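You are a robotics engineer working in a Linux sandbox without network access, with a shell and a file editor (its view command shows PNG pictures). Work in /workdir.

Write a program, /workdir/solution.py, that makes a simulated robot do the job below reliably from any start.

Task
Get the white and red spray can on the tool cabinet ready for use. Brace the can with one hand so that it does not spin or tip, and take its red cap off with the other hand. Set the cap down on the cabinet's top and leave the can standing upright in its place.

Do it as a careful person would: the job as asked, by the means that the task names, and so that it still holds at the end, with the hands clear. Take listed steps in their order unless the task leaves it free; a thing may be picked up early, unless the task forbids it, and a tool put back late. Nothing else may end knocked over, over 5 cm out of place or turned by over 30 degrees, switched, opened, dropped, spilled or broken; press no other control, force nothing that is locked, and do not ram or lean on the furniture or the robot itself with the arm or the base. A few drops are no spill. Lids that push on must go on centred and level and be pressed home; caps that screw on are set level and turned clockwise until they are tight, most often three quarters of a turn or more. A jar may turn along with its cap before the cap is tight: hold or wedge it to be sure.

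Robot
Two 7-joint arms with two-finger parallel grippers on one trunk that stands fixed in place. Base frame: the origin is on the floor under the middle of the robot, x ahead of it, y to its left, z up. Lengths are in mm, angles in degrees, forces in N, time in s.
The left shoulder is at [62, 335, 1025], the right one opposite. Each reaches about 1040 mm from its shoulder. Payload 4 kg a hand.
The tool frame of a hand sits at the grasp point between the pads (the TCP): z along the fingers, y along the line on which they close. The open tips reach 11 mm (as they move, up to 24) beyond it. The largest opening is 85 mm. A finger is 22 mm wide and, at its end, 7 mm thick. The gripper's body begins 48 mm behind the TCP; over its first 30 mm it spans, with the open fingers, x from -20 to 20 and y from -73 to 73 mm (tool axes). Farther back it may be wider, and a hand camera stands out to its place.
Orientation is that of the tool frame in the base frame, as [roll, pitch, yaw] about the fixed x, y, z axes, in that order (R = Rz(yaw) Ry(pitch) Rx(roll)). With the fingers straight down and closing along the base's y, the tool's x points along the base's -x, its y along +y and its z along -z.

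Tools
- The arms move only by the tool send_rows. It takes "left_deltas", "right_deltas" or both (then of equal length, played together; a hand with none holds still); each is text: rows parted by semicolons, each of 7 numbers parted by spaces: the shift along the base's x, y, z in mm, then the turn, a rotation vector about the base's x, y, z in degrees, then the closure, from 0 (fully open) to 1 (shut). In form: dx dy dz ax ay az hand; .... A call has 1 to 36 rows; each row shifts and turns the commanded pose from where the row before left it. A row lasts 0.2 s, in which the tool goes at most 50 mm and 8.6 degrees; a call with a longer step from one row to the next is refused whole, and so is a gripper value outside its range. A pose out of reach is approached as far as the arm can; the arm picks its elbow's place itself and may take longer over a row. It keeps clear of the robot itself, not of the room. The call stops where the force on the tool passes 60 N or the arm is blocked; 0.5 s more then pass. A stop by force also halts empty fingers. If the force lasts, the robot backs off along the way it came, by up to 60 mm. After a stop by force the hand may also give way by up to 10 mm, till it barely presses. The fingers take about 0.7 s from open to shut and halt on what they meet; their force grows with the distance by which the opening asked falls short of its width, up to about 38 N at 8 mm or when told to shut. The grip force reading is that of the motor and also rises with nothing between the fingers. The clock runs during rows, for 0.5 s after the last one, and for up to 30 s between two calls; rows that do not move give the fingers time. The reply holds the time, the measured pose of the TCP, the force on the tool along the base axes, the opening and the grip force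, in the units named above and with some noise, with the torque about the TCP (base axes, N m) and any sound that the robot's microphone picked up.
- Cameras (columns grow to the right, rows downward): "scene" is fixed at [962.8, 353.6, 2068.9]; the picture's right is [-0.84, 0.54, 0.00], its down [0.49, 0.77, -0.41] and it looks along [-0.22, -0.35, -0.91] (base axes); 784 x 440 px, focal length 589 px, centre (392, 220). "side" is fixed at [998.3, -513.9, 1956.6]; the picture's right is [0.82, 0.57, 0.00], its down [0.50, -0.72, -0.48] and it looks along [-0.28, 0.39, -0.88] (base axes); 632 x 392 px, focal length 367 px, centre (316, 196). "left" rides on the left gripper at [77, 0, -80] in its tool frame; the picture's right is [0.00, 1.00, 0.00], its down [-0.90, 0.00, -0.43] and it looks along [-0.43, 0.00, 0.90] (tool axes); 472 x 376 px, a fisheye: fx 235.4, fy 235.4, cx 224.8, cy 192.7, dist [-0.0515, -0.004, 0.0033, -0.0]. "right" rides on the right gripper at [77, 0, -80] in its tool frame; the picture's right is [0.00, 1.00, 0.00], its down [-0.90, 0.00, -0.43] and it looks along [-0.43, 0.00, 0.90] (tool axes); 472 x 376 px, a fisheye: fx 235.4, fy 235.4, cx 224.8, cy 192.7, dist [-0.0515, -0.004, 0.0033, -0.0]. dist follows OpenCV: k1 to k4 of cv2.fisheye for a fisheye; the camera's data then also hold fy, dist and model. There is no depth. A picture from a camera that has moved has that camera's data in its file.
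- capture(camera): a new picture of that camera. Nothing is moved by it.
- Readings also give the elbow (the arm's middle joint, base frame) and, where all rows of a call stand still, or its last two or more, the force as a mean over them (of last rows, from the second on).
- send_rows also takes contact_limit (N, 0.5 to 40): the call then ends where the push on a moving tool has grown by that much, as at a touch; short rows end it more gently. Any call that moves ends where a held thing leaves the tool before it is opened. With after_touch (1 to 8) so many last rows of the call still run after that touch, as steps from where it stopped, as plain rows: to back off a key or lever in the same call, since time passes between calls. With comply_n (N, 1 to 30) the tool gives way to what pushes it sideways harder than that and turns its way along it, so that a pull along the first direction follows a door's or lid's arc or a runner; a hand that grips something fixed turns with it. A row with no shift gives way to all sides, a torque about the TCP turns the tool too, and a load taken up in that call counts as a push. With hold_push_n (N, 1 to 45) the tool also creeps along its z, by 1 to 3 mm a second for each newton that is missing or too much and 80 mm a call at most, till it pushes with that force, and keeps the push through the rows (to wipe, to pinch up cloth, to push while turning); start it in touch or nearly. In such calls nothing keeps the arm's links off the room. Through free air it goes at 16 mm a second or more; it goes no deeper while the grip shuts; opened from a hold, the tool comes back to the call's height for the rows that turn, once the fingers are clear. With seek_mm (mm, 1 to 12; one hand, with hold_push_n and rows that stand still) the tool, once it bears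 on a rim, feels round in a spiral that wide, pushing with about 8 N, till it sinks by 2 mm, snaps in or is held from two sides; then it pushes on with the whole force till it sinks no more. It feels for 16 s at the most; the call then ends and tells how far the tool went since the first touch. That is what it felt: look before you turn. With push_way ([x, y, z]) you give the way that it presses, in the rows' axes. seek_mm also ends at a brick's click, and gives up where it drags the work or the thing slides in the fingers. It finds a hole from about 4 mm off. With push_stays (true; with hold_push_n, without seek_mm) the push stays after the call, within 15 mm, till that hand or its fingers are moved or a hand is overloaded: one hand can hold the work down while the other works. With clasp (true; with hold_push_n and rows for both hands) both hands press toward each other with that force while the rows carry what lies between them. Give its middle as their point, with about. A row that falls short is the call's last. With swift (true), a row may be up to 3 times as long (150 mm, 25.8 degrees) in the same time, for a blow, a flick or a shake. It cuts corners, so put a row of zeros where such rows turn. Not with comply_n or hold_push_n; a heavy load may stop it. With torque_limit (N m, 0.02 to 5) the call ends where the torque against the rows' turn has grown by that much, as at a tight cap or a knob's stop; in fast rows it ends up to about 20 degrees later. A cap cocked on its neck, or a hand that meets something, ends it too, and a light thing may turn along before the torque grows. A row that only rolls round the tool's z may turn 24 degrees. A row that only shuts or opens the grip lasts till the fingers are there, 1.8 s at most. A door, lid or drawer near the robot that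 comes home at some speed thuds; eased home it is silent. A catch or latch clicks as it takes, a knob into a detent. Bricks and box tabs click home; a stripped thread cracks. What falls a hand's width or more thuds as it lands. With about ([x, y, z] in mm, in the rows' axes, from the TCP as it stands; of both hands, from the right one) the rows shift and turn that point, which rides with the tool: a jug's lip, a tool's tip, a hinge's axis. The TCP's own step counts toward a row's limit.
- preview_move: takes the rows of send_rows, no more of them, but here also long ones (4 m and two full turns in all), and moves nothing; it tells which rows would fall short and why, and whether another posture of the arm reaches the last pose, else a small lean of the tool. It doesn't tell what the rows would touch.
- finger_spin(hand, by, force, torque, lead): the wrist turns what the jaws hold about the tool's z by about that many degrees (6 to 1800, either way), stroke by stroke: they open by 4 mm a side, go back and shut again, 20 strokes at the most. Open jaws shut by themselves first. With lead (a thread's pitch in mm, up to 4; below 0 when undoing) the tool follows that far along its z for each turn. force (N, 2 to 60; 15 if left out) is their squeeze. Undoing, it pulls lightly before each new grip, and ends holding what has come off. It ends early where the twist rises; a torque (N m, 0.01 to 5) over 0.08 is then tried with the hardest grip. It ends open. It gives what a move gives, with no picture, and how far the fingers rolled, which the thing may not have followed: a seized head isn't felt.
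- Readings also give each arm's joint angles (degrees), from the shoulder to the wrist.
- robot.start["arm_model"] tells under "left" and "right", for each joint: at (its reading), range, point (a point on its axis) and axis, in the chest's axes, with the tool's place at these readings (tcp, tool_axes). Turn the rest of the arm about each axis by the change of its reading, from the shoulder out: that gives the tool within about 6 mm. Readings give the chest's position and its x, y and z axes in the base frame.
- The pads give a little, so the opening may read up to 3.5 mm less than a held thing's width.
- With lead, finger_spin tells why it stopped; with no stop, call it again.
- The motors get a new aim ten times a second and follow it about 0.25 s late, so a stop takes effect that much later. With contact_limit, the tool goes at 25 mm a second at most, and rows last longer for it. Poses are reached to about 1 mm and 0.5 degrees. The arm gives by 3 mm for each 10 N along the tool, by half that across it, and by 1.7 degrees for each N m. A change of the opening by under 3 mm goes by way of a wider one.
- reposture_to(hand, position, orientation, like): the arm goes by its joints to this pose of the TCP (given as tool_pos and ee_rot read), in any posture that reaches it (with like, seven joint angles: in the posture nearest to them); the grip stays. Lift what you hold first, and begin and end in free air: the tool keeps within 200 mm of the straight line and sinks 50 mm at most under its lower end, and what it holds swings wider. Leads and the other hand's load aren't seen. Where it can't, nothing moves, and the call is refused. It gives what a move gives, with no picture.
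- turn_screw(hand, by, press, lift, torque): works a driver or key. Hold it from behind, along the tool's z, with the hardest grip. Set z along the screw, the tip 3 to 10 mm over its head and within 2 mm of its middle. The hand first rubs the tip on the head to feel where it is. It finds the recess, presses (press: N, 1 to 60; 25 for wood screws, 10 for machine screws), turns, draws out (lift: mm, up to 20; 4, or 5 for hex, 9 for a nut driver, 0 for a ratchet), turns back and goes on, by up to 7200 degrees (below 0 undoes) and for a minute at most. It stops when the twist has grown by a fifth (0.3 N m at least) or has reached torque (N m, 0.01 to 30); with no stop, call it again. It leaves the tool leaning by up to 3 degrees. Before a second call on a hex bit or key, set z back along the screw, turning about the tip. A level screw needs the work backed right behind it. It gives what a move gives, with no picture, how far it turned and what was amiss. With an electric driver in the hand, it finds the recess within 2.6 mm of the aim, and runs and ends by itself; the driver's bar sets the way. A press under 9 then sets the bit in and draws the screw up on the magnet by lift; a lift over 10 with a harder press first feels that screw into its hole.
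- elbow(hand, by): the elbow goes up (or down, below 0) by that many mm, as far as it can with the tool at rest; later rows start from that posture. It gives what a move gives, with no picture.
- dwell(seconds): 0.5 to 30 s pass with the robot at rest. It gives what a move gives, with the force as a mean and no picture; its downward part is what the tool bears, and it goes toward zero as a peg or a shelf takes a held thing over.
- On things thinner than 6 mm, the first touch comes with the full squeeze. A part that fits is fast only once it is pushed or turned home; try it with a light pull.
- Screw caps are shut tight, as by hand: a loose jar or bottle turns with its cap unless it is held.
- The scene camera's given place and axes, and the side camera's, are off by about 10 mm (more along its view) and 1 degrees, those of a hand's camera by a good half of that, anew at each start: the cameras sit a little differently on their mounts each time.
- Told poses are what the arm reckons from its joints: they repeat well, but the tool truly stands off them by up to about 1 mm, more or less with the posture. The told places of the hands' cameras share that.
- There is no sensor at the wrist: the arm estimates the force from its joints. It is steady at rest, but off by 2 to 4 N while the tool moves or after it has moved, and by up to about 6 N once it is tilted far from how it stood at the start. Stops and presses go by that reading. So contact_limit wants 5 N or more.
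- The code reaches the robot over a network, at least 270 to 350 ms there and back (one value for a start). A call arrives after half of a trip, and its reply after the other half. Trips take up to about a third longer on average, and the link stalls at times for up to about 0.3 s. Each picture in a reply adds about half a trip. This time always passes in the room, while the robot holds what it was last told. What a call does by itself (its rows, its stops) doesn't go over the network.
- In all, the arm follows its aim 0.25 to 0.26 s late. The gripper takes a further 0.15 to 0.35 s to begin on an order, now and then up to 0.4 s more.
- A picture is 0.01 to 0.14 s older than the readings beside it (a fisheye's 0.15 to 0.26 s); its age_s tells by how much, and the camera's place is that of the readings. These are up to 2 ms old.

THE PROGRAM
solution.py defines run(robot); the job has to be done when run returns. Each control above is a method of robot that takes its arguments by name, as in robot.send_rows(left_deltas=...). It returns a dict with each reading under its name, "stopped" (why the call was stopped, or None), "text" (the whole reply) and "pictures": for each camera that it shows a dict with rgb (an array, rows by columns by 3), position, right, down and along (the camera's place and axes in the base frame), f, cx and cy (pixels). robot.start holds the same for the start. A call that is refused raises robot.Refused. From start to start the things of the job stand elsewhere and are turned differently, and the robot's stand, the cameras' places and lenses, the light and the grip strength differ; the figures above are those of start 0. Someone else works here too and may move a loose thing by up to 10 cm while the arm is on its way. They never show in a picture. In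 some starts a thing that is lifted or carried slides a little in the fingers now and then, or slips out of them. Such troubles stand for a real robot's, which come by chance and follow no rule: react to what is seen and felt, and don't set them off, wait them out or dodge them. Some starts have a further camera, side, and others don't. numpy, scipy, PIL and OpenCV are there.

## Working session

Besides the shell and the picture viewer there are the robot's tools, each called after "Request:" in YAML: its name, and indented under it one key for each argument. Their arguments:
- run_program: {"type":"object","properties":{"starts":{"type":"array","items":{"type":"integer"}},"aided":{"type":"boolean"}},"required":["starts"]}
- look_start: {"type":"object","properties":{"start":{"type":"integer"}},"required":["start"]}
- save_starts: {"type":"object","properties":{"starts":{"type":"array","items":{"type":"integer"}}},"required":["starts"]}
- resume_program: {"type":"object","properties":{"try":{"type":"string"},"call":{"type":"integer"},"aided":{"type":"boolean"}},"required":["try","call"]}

Start 0 reads:
clock: 0.0
left_tool_pos: [346.9, 145.7, 1232.7]
left_ee_rot: [-180.0, 0.0, -180.0]
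left_ft_force: [0.0, 0.0, 0.0]
left_ft_torque: [0.0, 0.0, 0.0]
left_grip_width: 85.2
left_finger_force: 0.2
left_joint angles: [25.6, 6.1, -8.3, 65.7, 0.9, 108.3, 146.5]
left_elbow: [102.0, 315.9, 1442.9]
right_tool_pos: [354.0, -128.2, 1232.7]
right_ee_rot: [180.0, 0.0, 179.9]
right_ft_force: [0.0, 0.0, 0.0]
right_ft_torque: [0.0, 0.0, 0.0]
right_grip_width: 85.2
right_finger_force: 0.0
right_joint angles: [30.8, 8.2, -4.4, 63.2, 0.7, 108.7, 145.0]
right_elbow: [114.1, -304.0, 1441.1]
chest position: [-0.1, 0.1, 1024.8]
chest axes: [[1.0, -0.0002, 0.0], [0.0002, 1.0, 0.0], [0.0, 0.0, 1.0]]
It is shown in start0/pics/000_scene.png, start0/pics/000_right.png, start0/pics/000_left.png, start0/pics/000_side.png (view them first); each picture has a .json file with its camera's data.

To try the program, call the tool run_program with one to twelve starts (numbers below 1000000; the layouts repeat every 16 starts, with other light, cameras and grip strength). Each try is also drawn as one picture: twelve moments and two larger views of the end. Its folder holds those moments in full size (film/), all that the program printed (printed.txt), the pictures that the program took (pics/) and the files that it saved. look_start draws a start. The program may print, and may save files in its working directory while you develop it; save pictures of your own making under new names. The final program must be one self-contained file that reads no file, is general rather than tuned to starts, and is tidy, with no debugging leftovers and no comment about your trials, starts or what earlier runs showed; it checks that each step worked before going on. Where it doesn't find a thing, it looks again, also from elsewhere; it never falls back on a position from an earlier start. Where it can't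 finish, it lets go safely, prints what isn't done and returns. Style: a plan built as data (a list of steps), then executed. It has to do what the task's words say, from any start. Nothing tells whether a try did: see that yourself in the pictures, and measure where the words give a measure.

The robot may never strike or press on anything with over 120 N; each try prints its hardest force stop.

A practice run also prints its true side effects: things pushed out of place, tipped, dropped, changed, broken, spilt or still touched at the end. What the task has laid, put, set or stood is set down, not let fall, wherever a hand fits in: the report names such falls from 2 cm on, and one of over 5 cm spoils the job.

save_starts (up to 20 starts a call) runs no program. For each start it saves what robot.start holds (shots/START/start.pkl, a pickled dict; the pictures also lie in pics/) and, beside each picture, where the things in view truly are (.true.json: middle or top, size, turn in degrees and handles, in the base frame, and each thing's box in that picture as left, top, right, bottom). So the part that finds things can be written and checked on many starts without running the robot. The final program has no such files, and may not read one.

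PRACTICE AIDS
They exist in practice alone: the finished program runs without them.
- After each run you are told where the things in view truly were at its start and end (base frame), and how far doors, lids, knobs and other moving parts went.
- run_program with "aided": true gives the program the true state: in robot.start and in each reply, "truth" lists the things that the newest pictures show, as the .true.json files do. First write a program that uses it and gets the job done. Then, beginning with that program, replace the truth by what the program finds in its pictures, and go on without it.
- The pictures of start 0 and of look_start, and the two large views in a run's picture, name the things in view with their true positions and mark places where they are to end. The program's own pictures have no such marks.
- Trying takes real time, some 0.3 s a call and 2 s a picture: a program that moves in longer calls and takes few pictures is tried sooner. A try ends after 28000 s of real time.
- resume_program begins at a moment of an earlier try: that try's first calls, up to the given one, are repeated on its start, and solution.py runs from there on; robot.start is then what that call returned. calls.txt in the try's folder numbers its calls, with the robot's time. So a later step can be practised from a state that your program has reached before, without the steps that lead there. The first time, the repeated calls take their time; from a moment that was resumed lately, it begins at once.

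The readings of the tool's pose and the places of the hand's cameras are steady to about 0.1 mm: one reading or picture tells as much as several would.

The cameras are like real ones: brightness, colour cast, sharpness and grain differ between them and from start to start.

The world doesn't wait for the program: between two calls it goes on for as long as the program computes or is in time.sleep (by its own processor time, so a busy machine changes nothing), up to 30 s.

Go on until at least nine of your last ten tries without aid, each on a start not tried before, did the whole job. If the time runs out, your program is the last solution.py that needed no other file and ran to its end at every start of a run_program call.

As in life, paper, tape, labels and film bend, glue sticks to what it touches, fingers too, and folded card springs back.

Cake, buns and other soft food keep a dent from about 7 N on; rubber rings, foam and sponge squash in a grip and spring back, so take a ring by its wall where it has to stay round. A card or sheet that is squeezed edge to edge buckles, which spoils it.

```bash
cd /workdir; ls -laR . | head -50; for f in start0/pics/*.json; do echo $f; cat $f; echo; done; nproc; free -g; python3 -c "import numpy, scipy, cv2, PIL; print(numpy.__version__, scipy.__version__, cv2.__version__, PIL.__version__)"
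```

```text
.:
total 16
drwxr-xr-x  4 agent agent 4096 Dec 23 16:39 .
drwxr-xr-x 22 root  root  4096 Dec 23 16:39 ..
drwxr-xr-x  2 agent agent 4096 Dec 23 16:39 pics
drwxr-xr-x  3 agent agent 4096 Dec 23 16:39 start0

./pics:
total 8
drwxr-xr-x 2 agent agent 4096 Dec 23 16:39 .
drwxr-xr-x 4 agent agent 4096 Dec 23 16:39 ..

./start0:
total 12
drwxr-xr-x 3 agent agent 4096 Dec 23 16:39 .
drwxr-xr-x 4 agent agent 4096 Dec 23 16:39 ..
drwxr-xr-x 2 agent agent 4096 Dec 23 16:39 pics

./start0/pics:
total 1344
drwxr-xr-x 2 agent agent   4096 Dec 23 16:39 .
drwxr-xr-x 3 agent agent   4096 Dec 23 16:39 ..
-rw-r--r-- 1 agent agent    265 Jan  1  1970 000_left.json
-rw-r--r-- 1 agent agent 238165 Jan  1  1970 000_left.png
-rw-r--r-- 1 agent agent    269 Jan  1  1970 000_right.json
-rw-r--r-- 1 agent agent 244654 Jan  1  1970 000_right.png
-rw-r--r-- 1 agent agent    195 Jan  1  1970 000_scene.json
-rw-r--r-- 1 agent agent 465749 Jan  1  1970 000_scene.png
-rw-r--r-- 1 agent agent    196 Jan  1  1970 000_side.json
-rw-r--r-- 1 agent agent 397264 Jan  1  1970 000_side.png
start0/pics/000_left.json
{"position": [269.7, 145.3, 1312.2], "right": [-0.0002, 1.0, 0.0006], "down": [0.9024, -0.0, 0.4309], "along": [0.4309, 0.0006, -0.9024], "f": 235.4, "cx": 224.8, "cy": 192.7, "fy": 235.4, "dist": [-0.0515, -0.004, 0.0033, -0.0], "model": "fisheye", "age_s": 0.163}
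start0/pics/000_right.json
{"position": [277.0, -128.1, 1312.1], "right": [0.0015, 1.0, 0.0003], "down": [0.9025, -0.0014, 0.4306], "along": [0.4306, -0.0003, -0.9025], "f": 235.4, "cx": 224.8, "cy": 192.7, "fy": 235.4, "dist": [-0.0515, -0.004, 0.0033, -0.0], "model": "fisheye", "age_s": 0.239}
start0/pics/000_scene.json
{"position": [962.8, 353.6, 2068.9], "right": [-0.8423, 0.5389, 0.0], "down": [0.4907, 0.767, -0.4134], "along": [-0.2228, -0.3482, -0.9105], "f": 588.6, "cx": 392.0, "cy": 220.0, "age_s": 0.092}
start0/pics/000_side.json
{"position": [998.3, -513.9, 1956.6], "right": [0.8187, 0.5743, 0.0], "down": [0.5041, -0.7185, -0.4792], "along": [-0.2752, 0.3923, -0.8777], "f": 366.9, "cx": 316.0, "cy": 196.0, "age_s": 0.056}
2
               total        used        free      shared  buff/cache   available
Mem:               3           0           3           0           0           3
Swap:              0           0           0
2.3.5 1.16.1 4.12.0 12.3.0
```

View /workdir/start0/pics/000_scene.png

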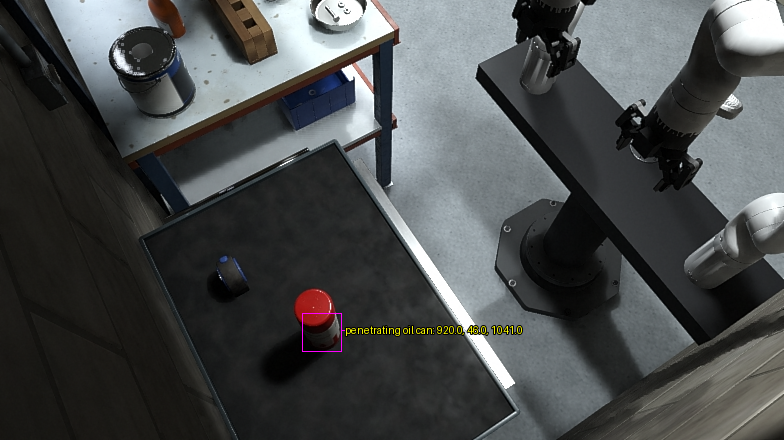

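View /workdir/start0/pics/000_side.png

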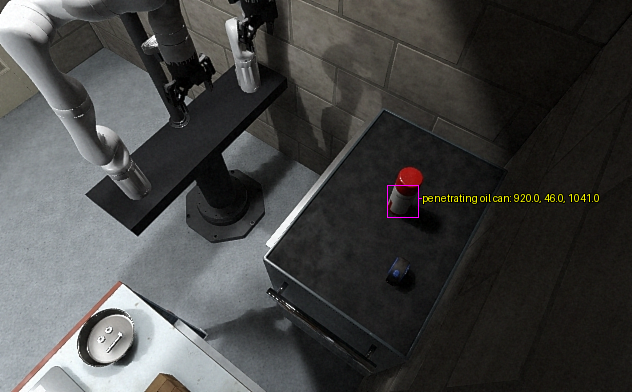

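View /workdir/start0/pics/000_left.png

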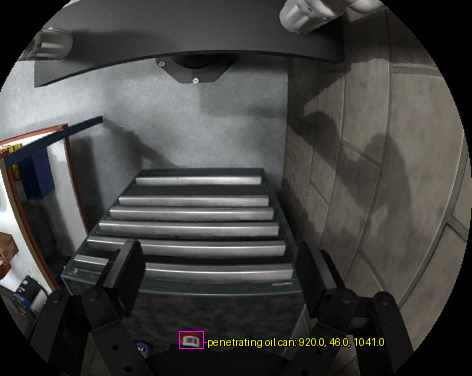

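View /workdir/start0/pics/000_right.png

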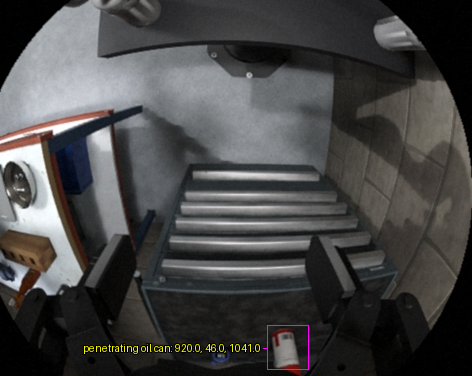

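Request:
save_starts:
  starts: [0,1,2,3,4,5,6,7,8,9,10,11,12,13,14,15]

```text
shots/0: start.pkl, pics/000_scene.true.json, pics/000_right.true.json, pics/000_left.true.json, pics/000_side.true.json
shots/1: start.pkl, pics/000_scene.true.json, pics/000_right.true.json, pics/000_left.true.json, pics/000_side.true.json
shots/2: start.pkl, pics/000_scene.true.json, pics/000_right.true.json, pics/000_left.true.json, pics/000_side.true.json
shots/3: start.pkl, pics/000_scene.true.json, pics/000_right.true.json, pics/000_left.true.json, pics/000_side.true.json
shots/4: start.pkl, pics/000_scene.true.json, pics/000_right.true.json, pics/000_left.true.json, pics/000_side.true.json
shots/5: start.pkl, pics/000_scene.true.json, pics/000_right.true.json, pics/000_left.true.json, pics/000_side.true.json
shots/6: start.pkl, pics/000_scene.true.json, pics/000_right.true.json, pics/000_left.true.json, pics/000_side.true.json
shots/7: start.pkl, pics/000_scene.true.json, pics/000_right.true.json, pics/000_left.true.json, pics/000_side.true.json
shots/8: start.pkl, pics/000_scene.true.json, pics/000_right.true.json, pics/000_left.true.json, pics/000_side.true.json
shots/9: start.pkl, pics/000_scene.true.json, pics/000_right.true.json, pics/000_left.true.json, pics/000_side.true.json
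shots/10: start.pkl, pics/000_scene.true.json, pics/000_right.true.json, pics/000_left.true.json, pics/000_side.true.json
shots/11: start.pkl, pics/000_scene.true.json, pics/000_right.true.json, pics/000_left.true.json, pics/000_side.true.json
shots/12: start.pkl, pics/000_scene.true.json, pics/000_right.true.json, pics/000_left.true.json, pics/000_side.true.json
shots/13: start.pkl, pics/000_scene.true.json, pics/000_right.true.json, pics/000_left.true.json, pics/000_side.true.json
shots/14: start.pkl, pics/000_scene.true.json, pics/000_right.true.json, pics/000_left.true.json, pics/000_side.true.json
shots/15: start.pkl, pics/000_scene.true.json, pics/000_right.true.json, pics/000_left.true.json, pics/000_side.true.json
```

```bash
cd /workdir; ls -R shots/0; cat shots/0/pics/*.true.json; python3 -c "
import pickle, pprint
s=pickle.load(open('shots/0/start.pkl','rb'))
for k,v in s.items():
    if k=='pictures':
        for c,p in v.items(): print(c,{a:(b if a!='rgb' else b.shape) for a,b in p.items()})
    else: print(k, ':', pprint.pformat(v, width=200))
"
for i in $(seq 0 15); do echo $i; cat shots/$i/pics/000_scene.true.json | tr -d ' \n'; echo; done
```

```text
shots/0:
pics
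start.pkl

shots/0/pics:
000_left.json
000_left.png
000_left.true.json
000_right.json
000_right.png
000_right.true.json
000_scene.json
000_scene.png
000_scene.true.json
000_side.json
000_side.png
000_side.true.json
{"time_s": 0.0, "things": [{"name": "penetrating oil can", "centre": [920.0, 46.0, 1041.0], "size": [66.0, 66.0, 162.0], "yaw": 141.0, "tilt": 0, "foot_top_z": [960.0, 1121.0], "box": [179, 331, 203, 348]}, {"name": "tool cabinet top", "top": [917.0, 20.0, 960.0], "size": [656.0, 436.0], "yaw": -90.0}]}{"time_s": 0.0, "things": [{"name": "penetrating oil can", "centre": [920.0, 46.0, 1041.0], "size": [66.0, 66.0, 162.0], "yaw": 141.0, "tilt": 0, "foot_top_z": [960.0, 1121.0], "box": [267, 325, 308, 369]}, {"name": "tool cabinet top", "top": [917.0, 20.0, 960.0], "size": [656.0, 436.0], "yaw": -90.0}]}{"time_s": 0.0, "things": [{"name": "penetrating oil can", "centre": [920.0, 46.0, 1041.0], "size": [66.0, 66.0, 162.0], "yaw": 141.0, "tilt": 0, "foot_top_z": [960.0, 1121.0], "box": [302, 313, 341, 351]}, {"name": "tool cabinet top", "top": [917.0, 20.0, 960.0], "size": [656.0, 436.0], "yaw": -90.0}]}{"time_s": 0.0, "things": [{"name": "penetrating oil can", "centre": [920.0, 46.0, 1041.0], "size": [66.0, 66.0, 162.0], "yaw": 141.0, "tilt": 0, "foot_top_z": [960.0, 1121.0], "box": [387, 185, 418, 217]}, {"name": "tool cabinet top", "top": [917.0, 20.0, 960.0], "size": [656.0, 436.0], "yaw": -90.0}]}stopped : None
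text : ('clock: 0.0\n'
 'left_tool_pos: [346.9, 145.7, 1232.7]\n'
 'left_ee_rot: [-180.0, 0.0, -180.0]\n'
 'left_ft_force: [0.0, 0.0, 0.0]\n'
 'left_ft_torque: [0.0, 0.0, 0.0]\n'
 'left_grip_width: 85.2\n'
 'left_finger_force: 0.2\n'
 'left_joint angles: [25.6, 6.1, -8.3, 65.7, 0.9, 108.3, 146.5]\n'
 'left_elbow: [102.0, 315.9, 1442.9]\n'
 'right_tool_pos: [354.0, -128.2, 1232.7]\n'
 'right_ee_rot: [180.0, 0.0, 179.9]\n'
 'right_ft_force: [0.0, 0.0, 0.0]\n'
 'right_ft_torque: [0.0, 0.0, 0.0]\n'
 'right_grip_width: 85.2\n'
 'right_finger_force: 0.0\n'
 'right_joint angles: [30.8, 8.2, -4.4, 63.2, 0.7, 108.7, 145.0]\n'
 'right_elbow: [114.1, -304.0, 1441.1]\n'
 'chest position: [-0.1, 0.1, 1024.8]\n'
 'chest axes: [[1.0, -0.0002, 0.0], [0.0002, 1.0, 0.0], [0.0, 0.0, 1.0]]')
clock : 0.0
left_tool_pos : [346.9, 145.7, 1232.7]
left_ee_rot : [-180.0, 0.0, -180.0]
left_ft_force : [0.0, 0.0, 0.0]
left_ft_torque : [0.0, 0.0, 0.0]
left_grip_width : 85.2
left_finger_force : 0.2
left_joint angles : [25.6, 6.1, -8.3, 65.7, 0.9, 108.3, 146.5]
left_elbow : [102.0, 315.9, 1442.9]
right_tool_pos : [354.0, -128.2, 1232.7]
right_ee_rot : [180.0, 0.0, 179.9]
right_ft_force : [0.0, 0.0, 0.0]
right_ft_torque : [0.0, 0.0, 0.0]
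right_grip_width : 85.2
right_finger_force : 0.0
right_joint angles : [30.8, 8.2, -4.4, 63.2, 0.7, 108.7, 145.0]
right_elbow : [114.1, -304.0, 1441.1]
chest position : [-0.1, 0.1, 1024.8]
chest axes : [[1.0, -0.0002, 0.0], [0.0002, 1.0, 0.0], [0.0, 0.0, 1.0]]
scene {'position': array([ 962.8,  353.6, 2068.9]), 'right': array([-0.8423,  0.5389,  0.    ]), 'down': array([ 0.4907,  0.767 , -0.4134]), 'along': array([-0.2228, -0.3482, -0.9105]), 'f': 588.6, 'cx': 392.0, 'cy': 220.0, 'age_s': 0.092, 'rgb': (440, 784, 3)}
right {'position': array([ 277. , -128.1, 1312.1]), 'right': array([1.5e-03, 1.0e+00, 3.0e-04]), 'down': array([ 0.9025, -0.0014,  0.4306]), 'along': array([ 4.306e-01, -3.000e-04, -9.025e-01]), 'f': 235.4, 'cx': 224.8, 'cy': 192.7, 'fy': 235.4, 'dist': array([-0.0515, -0.004 ,  0.0033, -0.    ]), 'model': 'fisheye', 'age_s': 0.239, 'rgb': (376, 472, 3)}
left {'position': array([ 269.7,  145.3, 1312.2]), 'right': array([-2.e-04,  1.e+00,  6.e-04]), 'down': array([ 0.9024, -0.    ,  0.4309]), 'along': array([ 4.309e-01,  6.000e-04, -9.024e-01]), 'f': 235.4, 'cx': 224.8, 'cy': 192.7, 'fy': 235.4, 'dist': array([-0.0515, -0.004 ,  0.0033, -0.    ]), 'model': 'fisheye', 'age_s': 0.163, 'rgb': (376, 472, 3)}
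side {'position': array([ 998.3, -513.9, 1956.6]), 'right': array([0.8187, 0.5743, 0.    ]), 'down': array([ 0.5041, -0.7185, -0.4792]), 'along': array([-0.2752,  0.3923, -0.8777]), 'f': 366.9, 'cx': 316.0, 'cy': 196.0, 'age_s': 0.056, 'rgb': (392, 632, 3)}
arm_model : {'left': {'at': [25.58, 6.07, -8.28, 65.69, 0.94, 108.29, 146.49],
          'axis': [[0.0, 0.0, -1.0], [0.4317, 0.902, 0.0], [0.0954, -0.0456, 0.9944], [0.5564, 0.8308, -0.0152], [0.7915, -0.5243, 0.3141], [0.5522, 0.8337, 0.0003], [0.0004, 0.0001, -1.0]],
          'point': [[60.0, 330.0, -128.4], [62.3, 334.8, 0.0], [85.1, 331.0, 209.2], [101.6, 316.1, 418.5], [263.1, 201.5, 484.1], [346.8, 145.8, 517.3], [346.8, 145.7, 349.9]],
          'range': [[-175.0, 175.0], [-126.0, 126.0], [-175.0, 175.0], [2.0, 145.0], [-175.0, 175.0], [-117.0, 117.0], [-175.0, 175.0]],
          'slides': [False, False, False, False, False, False, False],
          'tcp': [346.8, 145.7, 207.8],
          'tool_axes': [[-1.0, 0.0001, -0.0004], [0.0001, 1.0, 0.0001], [0.0004, 0.0001, -1.0]]},
 'right': {'at': [30.77, 8.16, -4.42, 63.19, 0.66, 108.69, 144.96],
           'axis': [[0.0, 0.0, 1.0], [-0.5116, 0.8592, 0.0], [-0.122, -0.0726, -0.9899], [-0.5757, 0.8176, 0.011], [-0.7766, -0.5426, -0.3201], [-0.5727, 0.8198, 0.0], [0.0002, 0.0002, 1.0]],
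           'point': [[60.0, -330.0, -128.4], [62.8, -334.6, 0.0], [91.7, -324.8, 208.2], [113.7, -304.3, 416.6], [271.9, -186.0, 483.4], [354.0, -128.4, 517.3], [353.9, -128.3, 349.8]],
           'range': [[-175.0, 175.0], [-126.0, 126.0], [-175.0, 175.0], [2.0, 145.0], [-175.0, 175.0], [-117.0, 117.0], [-175.0, 175.0]],
           'slides': [False, False, False, False, False, False, False],
           'tcp': [353.9, -128.3, 207.8],
           'tool_axes': [[-1.0, 0.0018, 0.0002], [0.0018, 1.0, -0.0002], [-0.0002, -0.0002, -1.0]]}}
0
{"time_s":0.0,"things":[{"name":"penetratingoilcan","centre":[920.0,46.0,1041.0],"size":[66.0,66.0,162.0],"yaw":141.0,"tilt":0,"foot_top_z":[960.0,1121.0],"box":[302,313,341,351]},{"name":"toolcabinettop","top":[917.0,20.0,960.0],"size":[656.0,436.0],"yaw":-90.0}]}
1
{"time_s":0.0,"things":[{"name":"penetratingoilcan","centre":[780.0,206.0,1041.0],"size":[66.0,66.0,162.0],"yaw":-15.0,"tilt":0,"foot_top_z":[960.0,1121.0],"box":[338,340,358,363]},{"name":"toolcabinettop","top":[867.0,20.0,960.0],"size":[656.0,436.0],"yaw":-90.0}]}
2
{"time_s":0.0,"things":[{"name":"penetratingoilcan","centre":[857.0,112.0,1041.0],"size":[66.0,66.0,162.0],"yaw":-34.0,"tilt":0,"foot_top_z":[960.0,1121.0],"box":[314,283,350,317]},{"name":"toolcabinettop","top":[917.0,70.0,960.0],"size":[656.0,436.0],"yaw":-90.0}]}
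3
{"time_s":0.0,"things":[{"name":"penetratingoilcan","centre":[913.0,202.0,1041.0],"size":[66.0,66.0,162.0],"yaw":-163.0,"tilt":0,"foot_top_z":[960.0,1121.0],"box":[422,373,435,406]},{"name":"toolcabinettop","top":[967.0,70.0,960.0],"size":[656.0,436.0],"yaw":-90.0}]}
4
{"time_s":0.0,"things":[{"name":"penetratingoilcan","centre":[767.0,255.0,1041.0],"size":[66.0,66.0,162.0],"yaw":25.0,"tilt":0,"foot_top_z":[960.0,1121.0],"box":[444,159,469,183]},{"name":"toolcabinettop","top":[917.0,20.0,960.0],"size":[656.0,436.0],"yaw":-90.0}]}
5
{"time_s":0.0,"things":[{"name":"penetratingoilcan","centre":[934.0,157.0,1041.0],"size":[66.0,66.0,162.0],"yaw":163.0,"tilt":0,"foot_top_z":[960.0,1121.0],"box":[332,332,358,362]},{"name":"toolcabinettop","top":[867.0,70.0,960.0],"size":[656.0,436.0],"yaw":-90.0}]}
6
{"time_s":0.0,"things":[{"name":"penetratingoilcan","centre":[811.0,-113.0,1041.0],"size":[66.0,66.0,162.0],"yaw":-10.0,"tilt":0,"foot_top_z":[960.0,1121.0],"box":[355,152,377,169]},{"name":"toolcabinettop","top":[967.0,20.0,960.0],"size":[656.0,436.0],"yaw":-90.0}]}
7
{"time_s":0.0,"things":[{"name":"penetratingoilcan","centre":[688.0,216.0,1041.0],"size":[66.0,66.0,162.0],"yaw":162.0,"tilt":0,"foot_top_z":[960.0,1121.0],"box":[479,259,516,294]},{"name":"toolcabinettop","top":[867.0,20.0,960.0],"size":[656.0,436.0],"yaw":-90.0},{"name":"lid","centre":[688.0,216.0,1113.0],"size":[66.0,66.0,46.0],"yaw":162.0,"tilt":0,"foot_top_z":[1090.0,1136.0],"box":[490,245,528,283]}]}
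8
{"time_s":0.0,"things":[{"name":"penetratingoilcan","centre":[812.0,52.0,1041.0],"size":[66.0,66.0,162.0],"yaw":101.0,"tilt":0,"foot_top_z":[960.0,1121.0],"box":[360,257,393,280]},{"name":"toolcabinettop","top":[917.0,20.0,960.0],"size":[656.0,436.0],"yaw":-90.0}]}
9
{"time_s":0.0,"things":[{"name":"penetratingoilcan","centre":[751.0,-160.0,1041.0],"size":[66.0,66.0,162.0],"yaw":-45.0,"tilt":0,"foot_top_z":[960.0,1121.0],"box":[378,259,400,272]},{"name":"toolcabinettop","top":[917.0,70.0,960.0],"size":[656.0,436.0],"yaw":-90.0},{"name":"lid","centre":[751.0,-160.0,1113.0],"size":[66.0,66.0,46.0],"yaw":-45.0,"tilt":0,"foot_top_z":[1090.0,1136.0],"box":[377,238,401,265]}]}
10
{"time_s":0.0,"things":[{"name":"penetratingoilcan","centre":[805.0,280.0,1041.0],"size":[66.0,66.0,162.0],"yaw":87.0,"tilt":0,"foot_top_z":[960.0,1121.0],"box":[451,160,478,189]},{"name":"toolcabinettop","top":[867.0,20.0,960.0],"size":[656.0,436.0],"yaw":-90.0}]}
11
{"time_s":0.0,"things":[{"name":"penetratingoilcan","centre":[864.0,-214.0,1041.0],"size":[66.0,66.0,162.0],"yaw":-10.0,"tilt":0,"foot_top_z":[960.0,1121.0],"box":[292,142,324,175]},{"name":"toolcabinettop","top":[967.0,20.0,960.0],"size":[656.0,436.0],"yaw":-90.0}]}
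12
{"time_s":0.0,"things":[{"name":"penetratingoilcan","centre":[754.0,-14.0,1041.0],"size":[66.0,66.0,162.0],"yaw":-151.0,"tilt":0,"foot_top_z":[960.0,1121.0],"box":[396,230,428,252]},{"name":"toolcabinettop","top":[917.0,20.0,960.0],"size":[656.0,436.0],"yaw":-90.0},{"name":"lid","centre":[754.0,-14.0,1113.0],"size":[66.0,66.0,46.0],"yaw":-151.0,"tilt":0,"foot_top_z":[1090.0,1136.0],"box":[396,206,434,246]}]}
13
{"time_s":0.0,"things":[{"name":"penetratingoilcan","centre":[766.0,-38.0,1041.0],"size":[66.0,66.0,162.0],"yaw":77.0,"tilt":0,"foot_top_z":[960.0,1121.0],"box":[429,241,453,263]},{"name":"toolcabinettop","top":[867.0,20.0,960.0],"size":[656.0,436.0],"yaw":-90.0}]}
14
{"time_s":0.0,"things":[{"name":"penetratingoilcan","centre":[799.0,21.0,1041.0],"size":[66.0,66.0,162.0],"yaw":-12.0,"tilt":0,"foot_top_z":[960.0,1121.0],"box":[443,214,471,241]},{"name":"toolcabinettop","top":[867.0,20.0,960.0],"size":[656.0,436.0],"yaw":-90.0}]}
15
{"time_s":0.0,"things":[{"name":"penetratingoilcan","centre":[798.0,155.0,1041.0],"size":[66.0,66.0,162.0],"yaw":-123.0,"tilt":0,"foot_top_z":[960.0,1121.0],"box":[446,277,475,306]},{"name":"toolcabinettop","top":[967.0,20.0,960.0],"size":[656.0,436.0],"yaw":-90.0}]}
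```

```bash
cd /workdir; cat > /tmp/mont.py <<'E'
import pickle, numpy as np, cv2
from PIL import Image
for cam in ['scene','side']:
  for part in range(2):
    ims=[]
    for i in range(part*8,part*8+8):
        s=pickle.load(open(f'shots/{i}/start.pkl','rb'))
        p=s['pictures'].get(cam)
        im=np.zeros((440,784,3),np.uint8)
        if p is not None:
            r=p['rgb']; print(i,cam,r.shape,p['position'],p['along'],p['f'], {k:v for k,v in p.items() if k in('dist','model')})
            sc=min(784/r.shape[1],440/r.shape[0])
            r=cv2.resize(r,None,fx=sc,fy=sc); im[:r.shape[0],:r.shape[1]]=r
        cv2.putText(im,str(i),(10,30),0,1,(255,255,0),2)
        ims.append(im)
    Image.fromarray(np.vstack([np.hstack(ims[j*2:j*2+2]) for j in range(4)])).save(f'/tmp/m_{cam}{part}.png')
for i in range(16):
    s=pickle.load(open(f'shots/{i}/start.pkl','rb'))
    print(i,s['left_tool_pos'],s['right_tool_pos'],s['left_ee_rot'],s['right_ee_rot'],s['chest position'],s['chest axes'][0],s['left_joint angles'], s['pictures']['left']['rgb'].shape, s['pictures']['left']['f'], s['pictures']['left'].get('model'))
E
python3 /tmp/mont.py
```

```text
0 scene (440, 784, 3) [ 962.8  353.6 2068.9] [-0.2228 -0.3482 -0.9105] 588.6 {}
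1 scene (440, 784, 3) [ 680.8  158.4 2130.3] [-0.0223 -0.2094 -0.9776] 461.1 {}
2 scene (440, 784, 3) [ 859.7  374.2 2105.4] [-0.1468 -0.3073 -0.9402] 560.9 {}
3 scene (440, 784, 3) [ 958.4  128.4 2166.5] [-0.2445 -0.1303 -0.9609] 576.4 {}
4 scene (440, 784, 3) [ 778.5 -177.6 2141.3] [-0.0887  0.1671 -0.9819] 382.4 {}
5 scene (440, 784, 3) [ 838.9  139.6 2131.2] [-0.0656 -0.1415 -0.9878] 602.7 {}
6 scene (440, 784, 3) [ 6.0430e+02 -1.4000e+00  2.1672e+03] [ 0.0386 -0.0374 -0.9986] 391.0 {}
7 scene (440, 784, 3) [ 958.2   48.  2117.3] [-0.2758 -0.0681 -0.9588] 537.5 {}
8 scene (440, 784, 3) [ 824.2  264.9 2118.9] [-0.0504 -0.2503 -0.9669] 562.7 {}
9 scene (440, 784, 3) [ 940.  -184.5 2091.8] [-0.2629  0.0373 -0.9641] 372.8 {}
10 scene (440, 784, 3) [ 857.7 -286.9 2085.1] [-0.1721  0.268  -0.9479] 371.1 {}
11 scene (440, 784, 3) [ 755.9  260.6 2164.4] [-0.047  -0.2309 -0.9718] 496.8 {}
12 scene (440, 784, 3) [ 706.  -132.1 2142.6] [ 0.0068  0.1318 -0.9912] 604.4 {}
13 scene (440, 784, 3) [ 891.7 -281.5 2076.4] [-0.2572  0.1401 -0.9562] 361.2 {}
14 scene (440, 784, 3) [ 861.7 -334.  2062.3] [-0.1964  0.2272 -0.9538] 400.6 {}
15 scene (440, 784, 3) [ 992.6   54.1 2155. ] [-0.2534 -0.088  -0.9633] 530.8 {}
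0 side (392, 632, 3) [ 998.3 -513.9 1956.6] [-0.2752  0.3923 -0.8777] 366.9 {}
1 side (392, 632, 3) [ 773.8 -820.2 1655.4] [-0.03    0.8199 -0.5718] 450.7 {}
2 side (392, 632, 3) [ 722.7 -684.8 1816.2] [-0.0024  0.6895 -0.7242] 513.1 {}
3 side (392, 632, 3) [ 685.3 -709.  1831.5] [ 0.0807  0.7243 -0.6848] 522.2 {}
4 side (392, 632, 3) [ 474.  -693.9 1812.6] [ 0.3628  0.6922 -0.6239] 538.5 {}
5 side (392, 632, 3) [ 747.6 -558.6 1912.5] [-0.0555  0.5532 -0.8312] 482.6 {}
6 side (392, 632, 3) [ 832.8 -718.5 1855.2] [-0.1108  0.6072 -0.7868] 510.1 {}
7 side (392, 632, 3) [ 862.4 -670.  1853.1] [-0.1507  0.6275 -0.7639] 399.1 {}
8 side (392, 632, 3) [ 738.5 -691.  1851.4] [-0.0191  0.6398 -0.7683] 512.6 {}
9 side (392, 632, 3) [ 227.4 -353.6 1888.2] [ 0.5175  0.3195 -0.7938] 538.5 {}
10 side (392, 632, 3) [ 315.4 -704.9 2215.3] [ 0.3786  0.5243 -0.7628] 538.5 {}
11 side (392, 632, 3) [ 603.8 -792.9 1785.9] [ 0.0852  0.6982 -0.7108] 483.1 {}
12 side (392, 632, 3) [ 952.3 -685.1 1826.3] [-0.2465  0.5633 -0.7886] 424.4 {}
13 side (392, 632, 3) [ 898.8 -761.5 1719.5] [-0.2348  0.6735 -0.701 ] 443.3 {}
14 side (392, 632, 3) [ 215.2 -603.7 2226.9] [ 0.4134  0.3875 -0.824 ] 538.5 {}
15 side (392, 632, 3) [ 963.8 -724.9 1827.8] [-0.1929  0.6395 -0.7442] 415.2 {}
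0 [346.9, 145.7, 1232.7] [354.0, -128.2, 1232.7] [-180.0, 0.0, -180.0] [180.0, 0.0, 179.9] [-0.1, 0.1, 1024.8] [1.0, -0.0002, 0.0] [25.6, 6.1, -8.3, 65.7, 0.9, 108.3, 146.5] (376, 472, 3) 235.4 fisheye
1 [334.8, 315.5, 1232.4] [375.3, -27.8, 1232.9] [180.0, 0.0, -179.9] [179.9, 0.0, 179.9] [0.1, -0.1, 1024.6] [1.0, 0.0, 0.0] [26.5, -4.2, 21.2, 75.8, 1.6, 108.0, 175.1] (376, 472, 3) 235.4 fisheye
2 [324.0, 190.8, 1232.7] [353.7, -128.1, 1232.6] [-179.8, 0.0, 179.8] [180.0, 0.0, -180.0] [-0.0, 0.1, 1024.8] [1.0, -0.0002, 0.0] [23.6, -0.1, -3.6, 72.2, -0.2, 107.7, 152.9] (376, 472, 3) 235.4 fisheye
3 [293.3, 235.6, 1232.3] [369.9, -70.3, 1232.2] [-180.0, 0.0, 180.0] [-180.0, 0.0, -180.0] [0.1, 0.0, 1024.8] [1.0, -0.0002, 0.0] [49.5, -7.7, 22.1, 78.7, 3.1, 108.4, 153.4] (376, 472, 3) 235.4 fisheye
4 [323.4, 326.8, 1232.6] [377.1, 0.8, 1232.3] [-180.0, 0.0, 179.9] [179.8, 0.1, 179.8] [0.1, -0.1, 1024.7] [1.0, -0.0002, 0.0] [-96.3, -18.5, -61.4, 75.3, -17.7, 112.8, -150.8] (376, 472, 3) 235.4 fisheye
5 [328.2, 183.2, 1254.5] [366.6, -84.2, 1232.7] [180.0, 0.0, -180.0] [-180.0, 0.1, -180.0] [-0.2, -0.1, 1024.8] [1.0, -0.0002, 0.0] [29.8, 1.9, 1.5, 65.9, -0.1, 112.2, 151.6] (376, 472, 3) 235.4 fisheye
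6 [358.9, 114.3, 1233.0] [327.8, -184.0, 1232.5] [179.9, 0.1, -179.9] [180.0, 0.0, -180.0] [0.1, -0.0, 1024.9] [1.0, -0.0002, 0.0] [32.2, 9.9, -4.6, 61.0, 1.0, 109.1, 143.4] (376, 472, 3) 235.4 fisheye
7 [293.6, 235.4, 1255.8] [374.7, -34.6, 1232.5] [180.0, 0.0, -180.0] [-180.0, 0.0, 179.9] [0.1, 0.1, 1024.8] [1.0, -0.0002, 0.0] [33.8, -5.6, 10.1, 72.7, 1.1, 112.8, 156.6] (376, 472, 3) 235.4 fisheye
8 [347.6, 143.5, 1232.7] [350.3, -136.7, 1232.4] [-179.9, 0.0, -180.0] [-180.0, 0.0, -179.9] [-0.1, -0.1, 1024.8] [1.0, -0.0002, 0.0] [29.9, 6.1, -3.3, 65.5, 0.3, 108.3, 146.9] (376, 472, 3) 235.4 fisheye
9 [361.4, 106.2, 1232.1] [351.0, -297.4, 1232.5] [179.9, 0.0, -180.0] [-180.0, 0.0, -180.0] [-0.2, 0.1, 1024.7] [1.0, 0.0, 0.0] [33.6, 10.9, -4.0, 59.9, 0.8, 109.2, 142.8] (376, 472, 3) 235.4 fisheye
10 [313.7, 335.9, 1232.5] [375.5, -20.9, 1233.0] [180.0, 0.0, 179.9] [179.9, 0.1, 180.0] [0.3, 0.2, 1024.7] [1.0, -0.0002, 0.0] [-63.8, -8.7, -48.2, 76.6, -6.8, 109.0, -166.3] (376, 472, 3) 235.4 fisheye
11 [374.9, 33.3, 1232.4] [281.0, -250.0, 1263.8] [-180.0, 0.0, 180.0] [180.0, -0.1, 180.0] [-0.1, 0.1, 1024.9] [1.0, 0.0, 0.0] [43.2, 19.8, 0.1, 47.5, 0.0, 112.7, 136.9] (376, 472, 3) 235.4 fisheye
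12 [359.1, 112.2, 1232.4] [343.9, -153.8, 1233.0] [-180.0, 0.0, -180.0] [180.0, 0.1, 179.8] [0.2, -0.1, 1025.0] [1.0, -0.0002, 0.0] [29.2, 10.3, -9.0, 60.7, 1.7, 109.1, 142.5] (376, 472, 3) 235.4 fisheye
13 [340.5, 161.1, 1232.6] [329.3, -181.4, 1261.4] [180.0, 0.1, 180.0] [180.0, 0.0, -179.9] [-0.0, -0.0, 1024.7] [1.0, -0.0002, 0.0] [31.0, 3.8, 0.2, 68.1, 0.0, 108.0, 149.1] (376, 472, 3) 235.4 fisheye
14 [331.9, 178.5, 1232.2] [360.4, -108.4, 1232.4] [179.9, 0.0, -179.9] [180.0, 0.0, 179.9] [0.1, -0.0, 1024.7] [1.0, -0.0002, 0.0] [32.3, 1.5, 3.6, 70.6, 0.0, 107.9, 151.1] (376, 472, 3) 235.4 fisheye
15 [310.0, 212.3, 1232.2] [371.2, -61.9, 1232.6] [180.0, -0.1, 179.9] [-180.0, 0.0, 180.0] [0.2, 0.1, 1024.7] [1.0, -0.0002, 0.0] [48.9, -4.0, 21.6, 75.7, 1.5, 108.0, 153.1] (376, 472, 3) 235.4 fisheye
```

View /tmp/m_scene0.png

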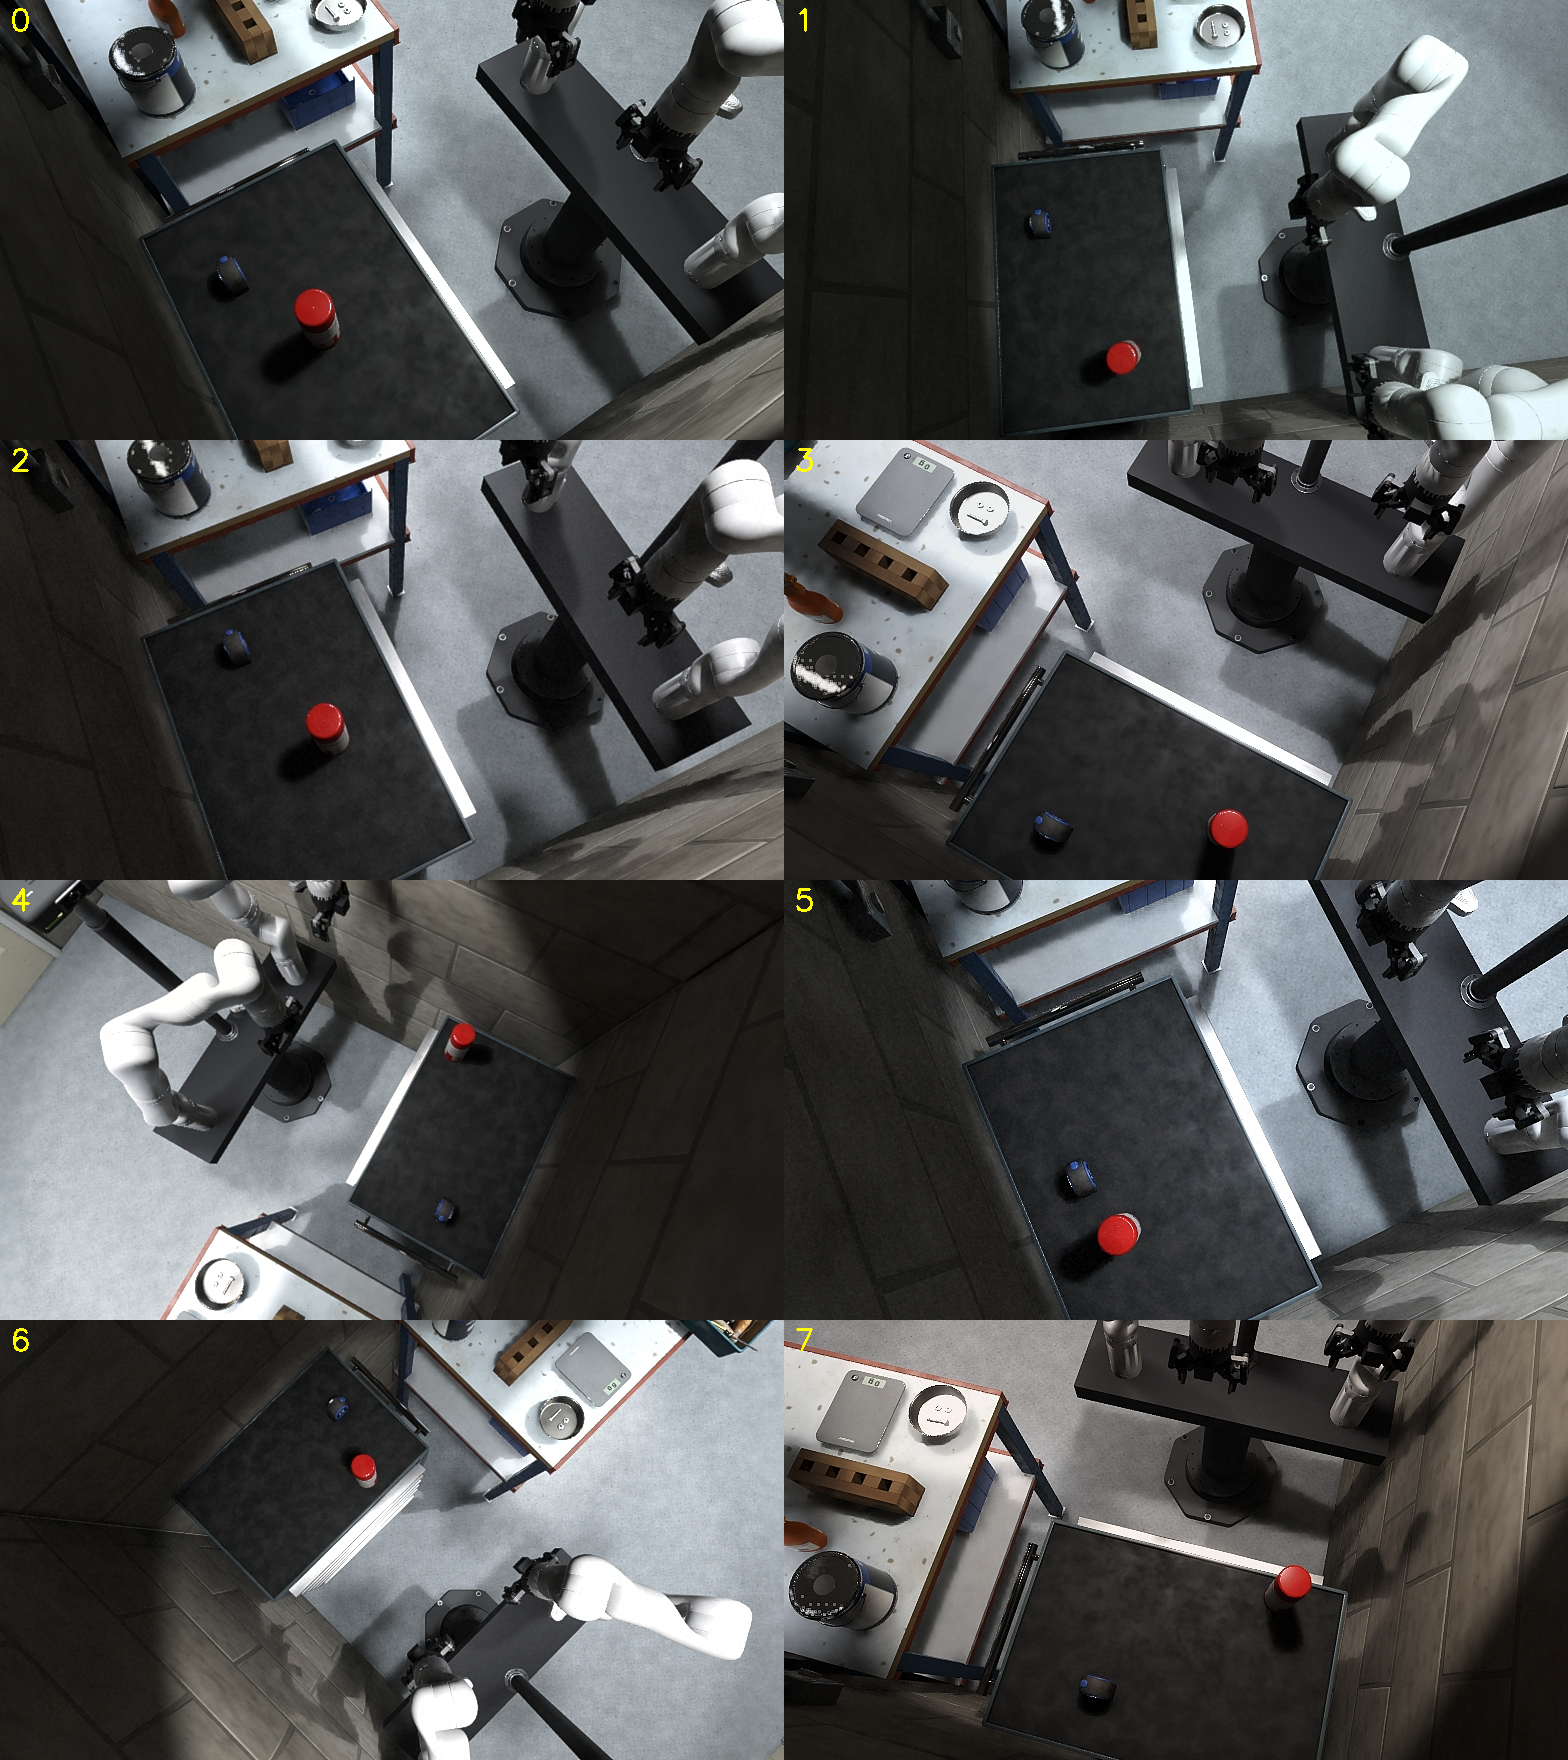

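View /tmp/m_scene1.png

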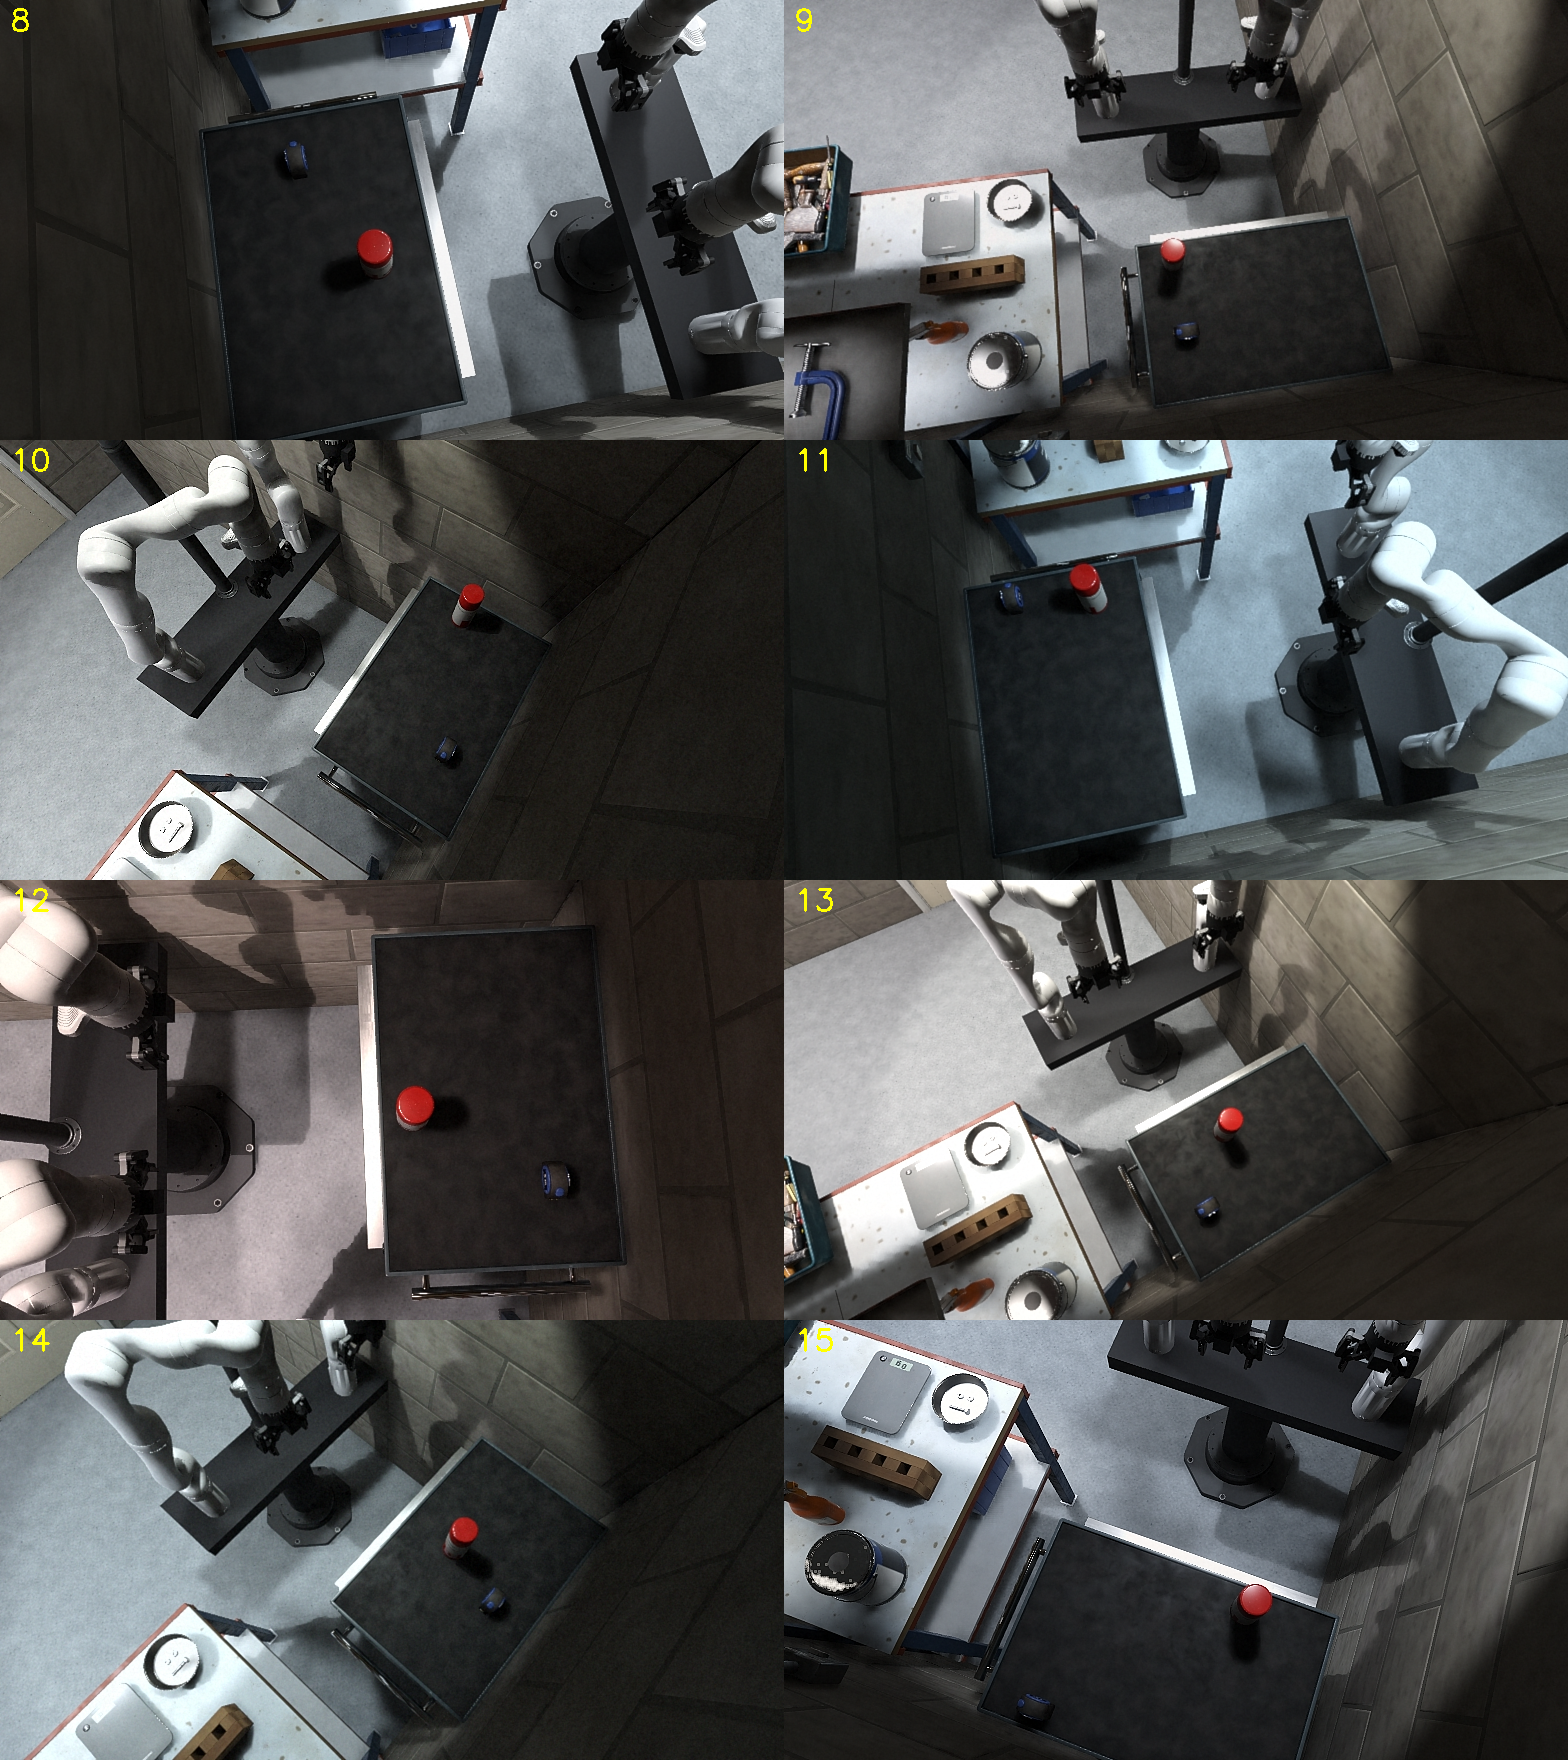

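```bash
cd /workdir; mkdir -p dev; cat > dev/geo.py <<'E'
import pickle, json, numpy as np, cv2
from PIL import Image
def load(i):
    s=pickle.load(open(f'/workdir/shots/{i}/start.pkl','rb'))
    t={x['name']:x for x in json.load(open(f'/workdir/shots/{i}/pics/000_scene.true.json'))['things']}
    return s,t
def project(p,X):
    X=np.asarray(X,float)-p['position']
    x=X@p['right'];y=X@p['down'];z=X@p['along']
    if p.get('model')=='fisheye':
        r=np.hypot(x,y)+1e-9; th=np.arctan2(r,z); k=p['dist']
        d=th*(1+k[0]*th**2+k[1]*th**4+k[2]*th**6+k[3]*th**8)
        return np.stack([p['cx']+p['f']*d*x/r,p['cy']+p['fy']*d*y/r],-1)
    return np.stack([p['cx']+p['f']*x/z,p['cy']+p['f']*y/z],-1)
def ortho(p,z,xr,yr,res):
    xs=np.arange(xr[1],xr[0],-res); ys=np.arange(yr[1],yr[0],-res)
    X,Y=np.meshgrid(xs,ys,indexing='ij')
    uv=project(p,np.stack([X,Y,np.full_like(X,z)],-1)).astype(np.float32)
    return cv2.remap(p['rgb'],uv[...,0],uv[...,1],cv2.INTER_LINEAR)
def gam(im,g=0.55): return (255*(im/255.)**g).astype(np.uint8)
E
cat > /tmp/a.py <<'E'
import sys; sys.path.insert(0,'/workdir/dev')
from geo import *
ims=[]
for i in [0,2,3,5]:
    s,t=load(i)
    row=[]
    for c in ['left','right','side']:
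        o=gam(ortho(s['pictures'][c],0,(-100,900),(-100,700),2)).copy()
        for y in range(300,700,50):
            u=int((700-y)/2); cv2.line(o,(u,0),(u,30),(255,255,0),1); cv2.putText(o,str(y),(u-12,42+12*((y//50)%2)),0,0.35,(255,255,0))
        cv2.putText(o,f"{i} {c} cab y {t['tool cabinet top']['top'][1]}",(150,100),0,0.5,(255,0,0))
        row.append(o)
    ims.append(np.hstack(row))
Image.fromarray(np.vstack(ims[:3])).save('/tmp/o.png')
E
python3 /tmp/a.py
```

```text
(no output)
```

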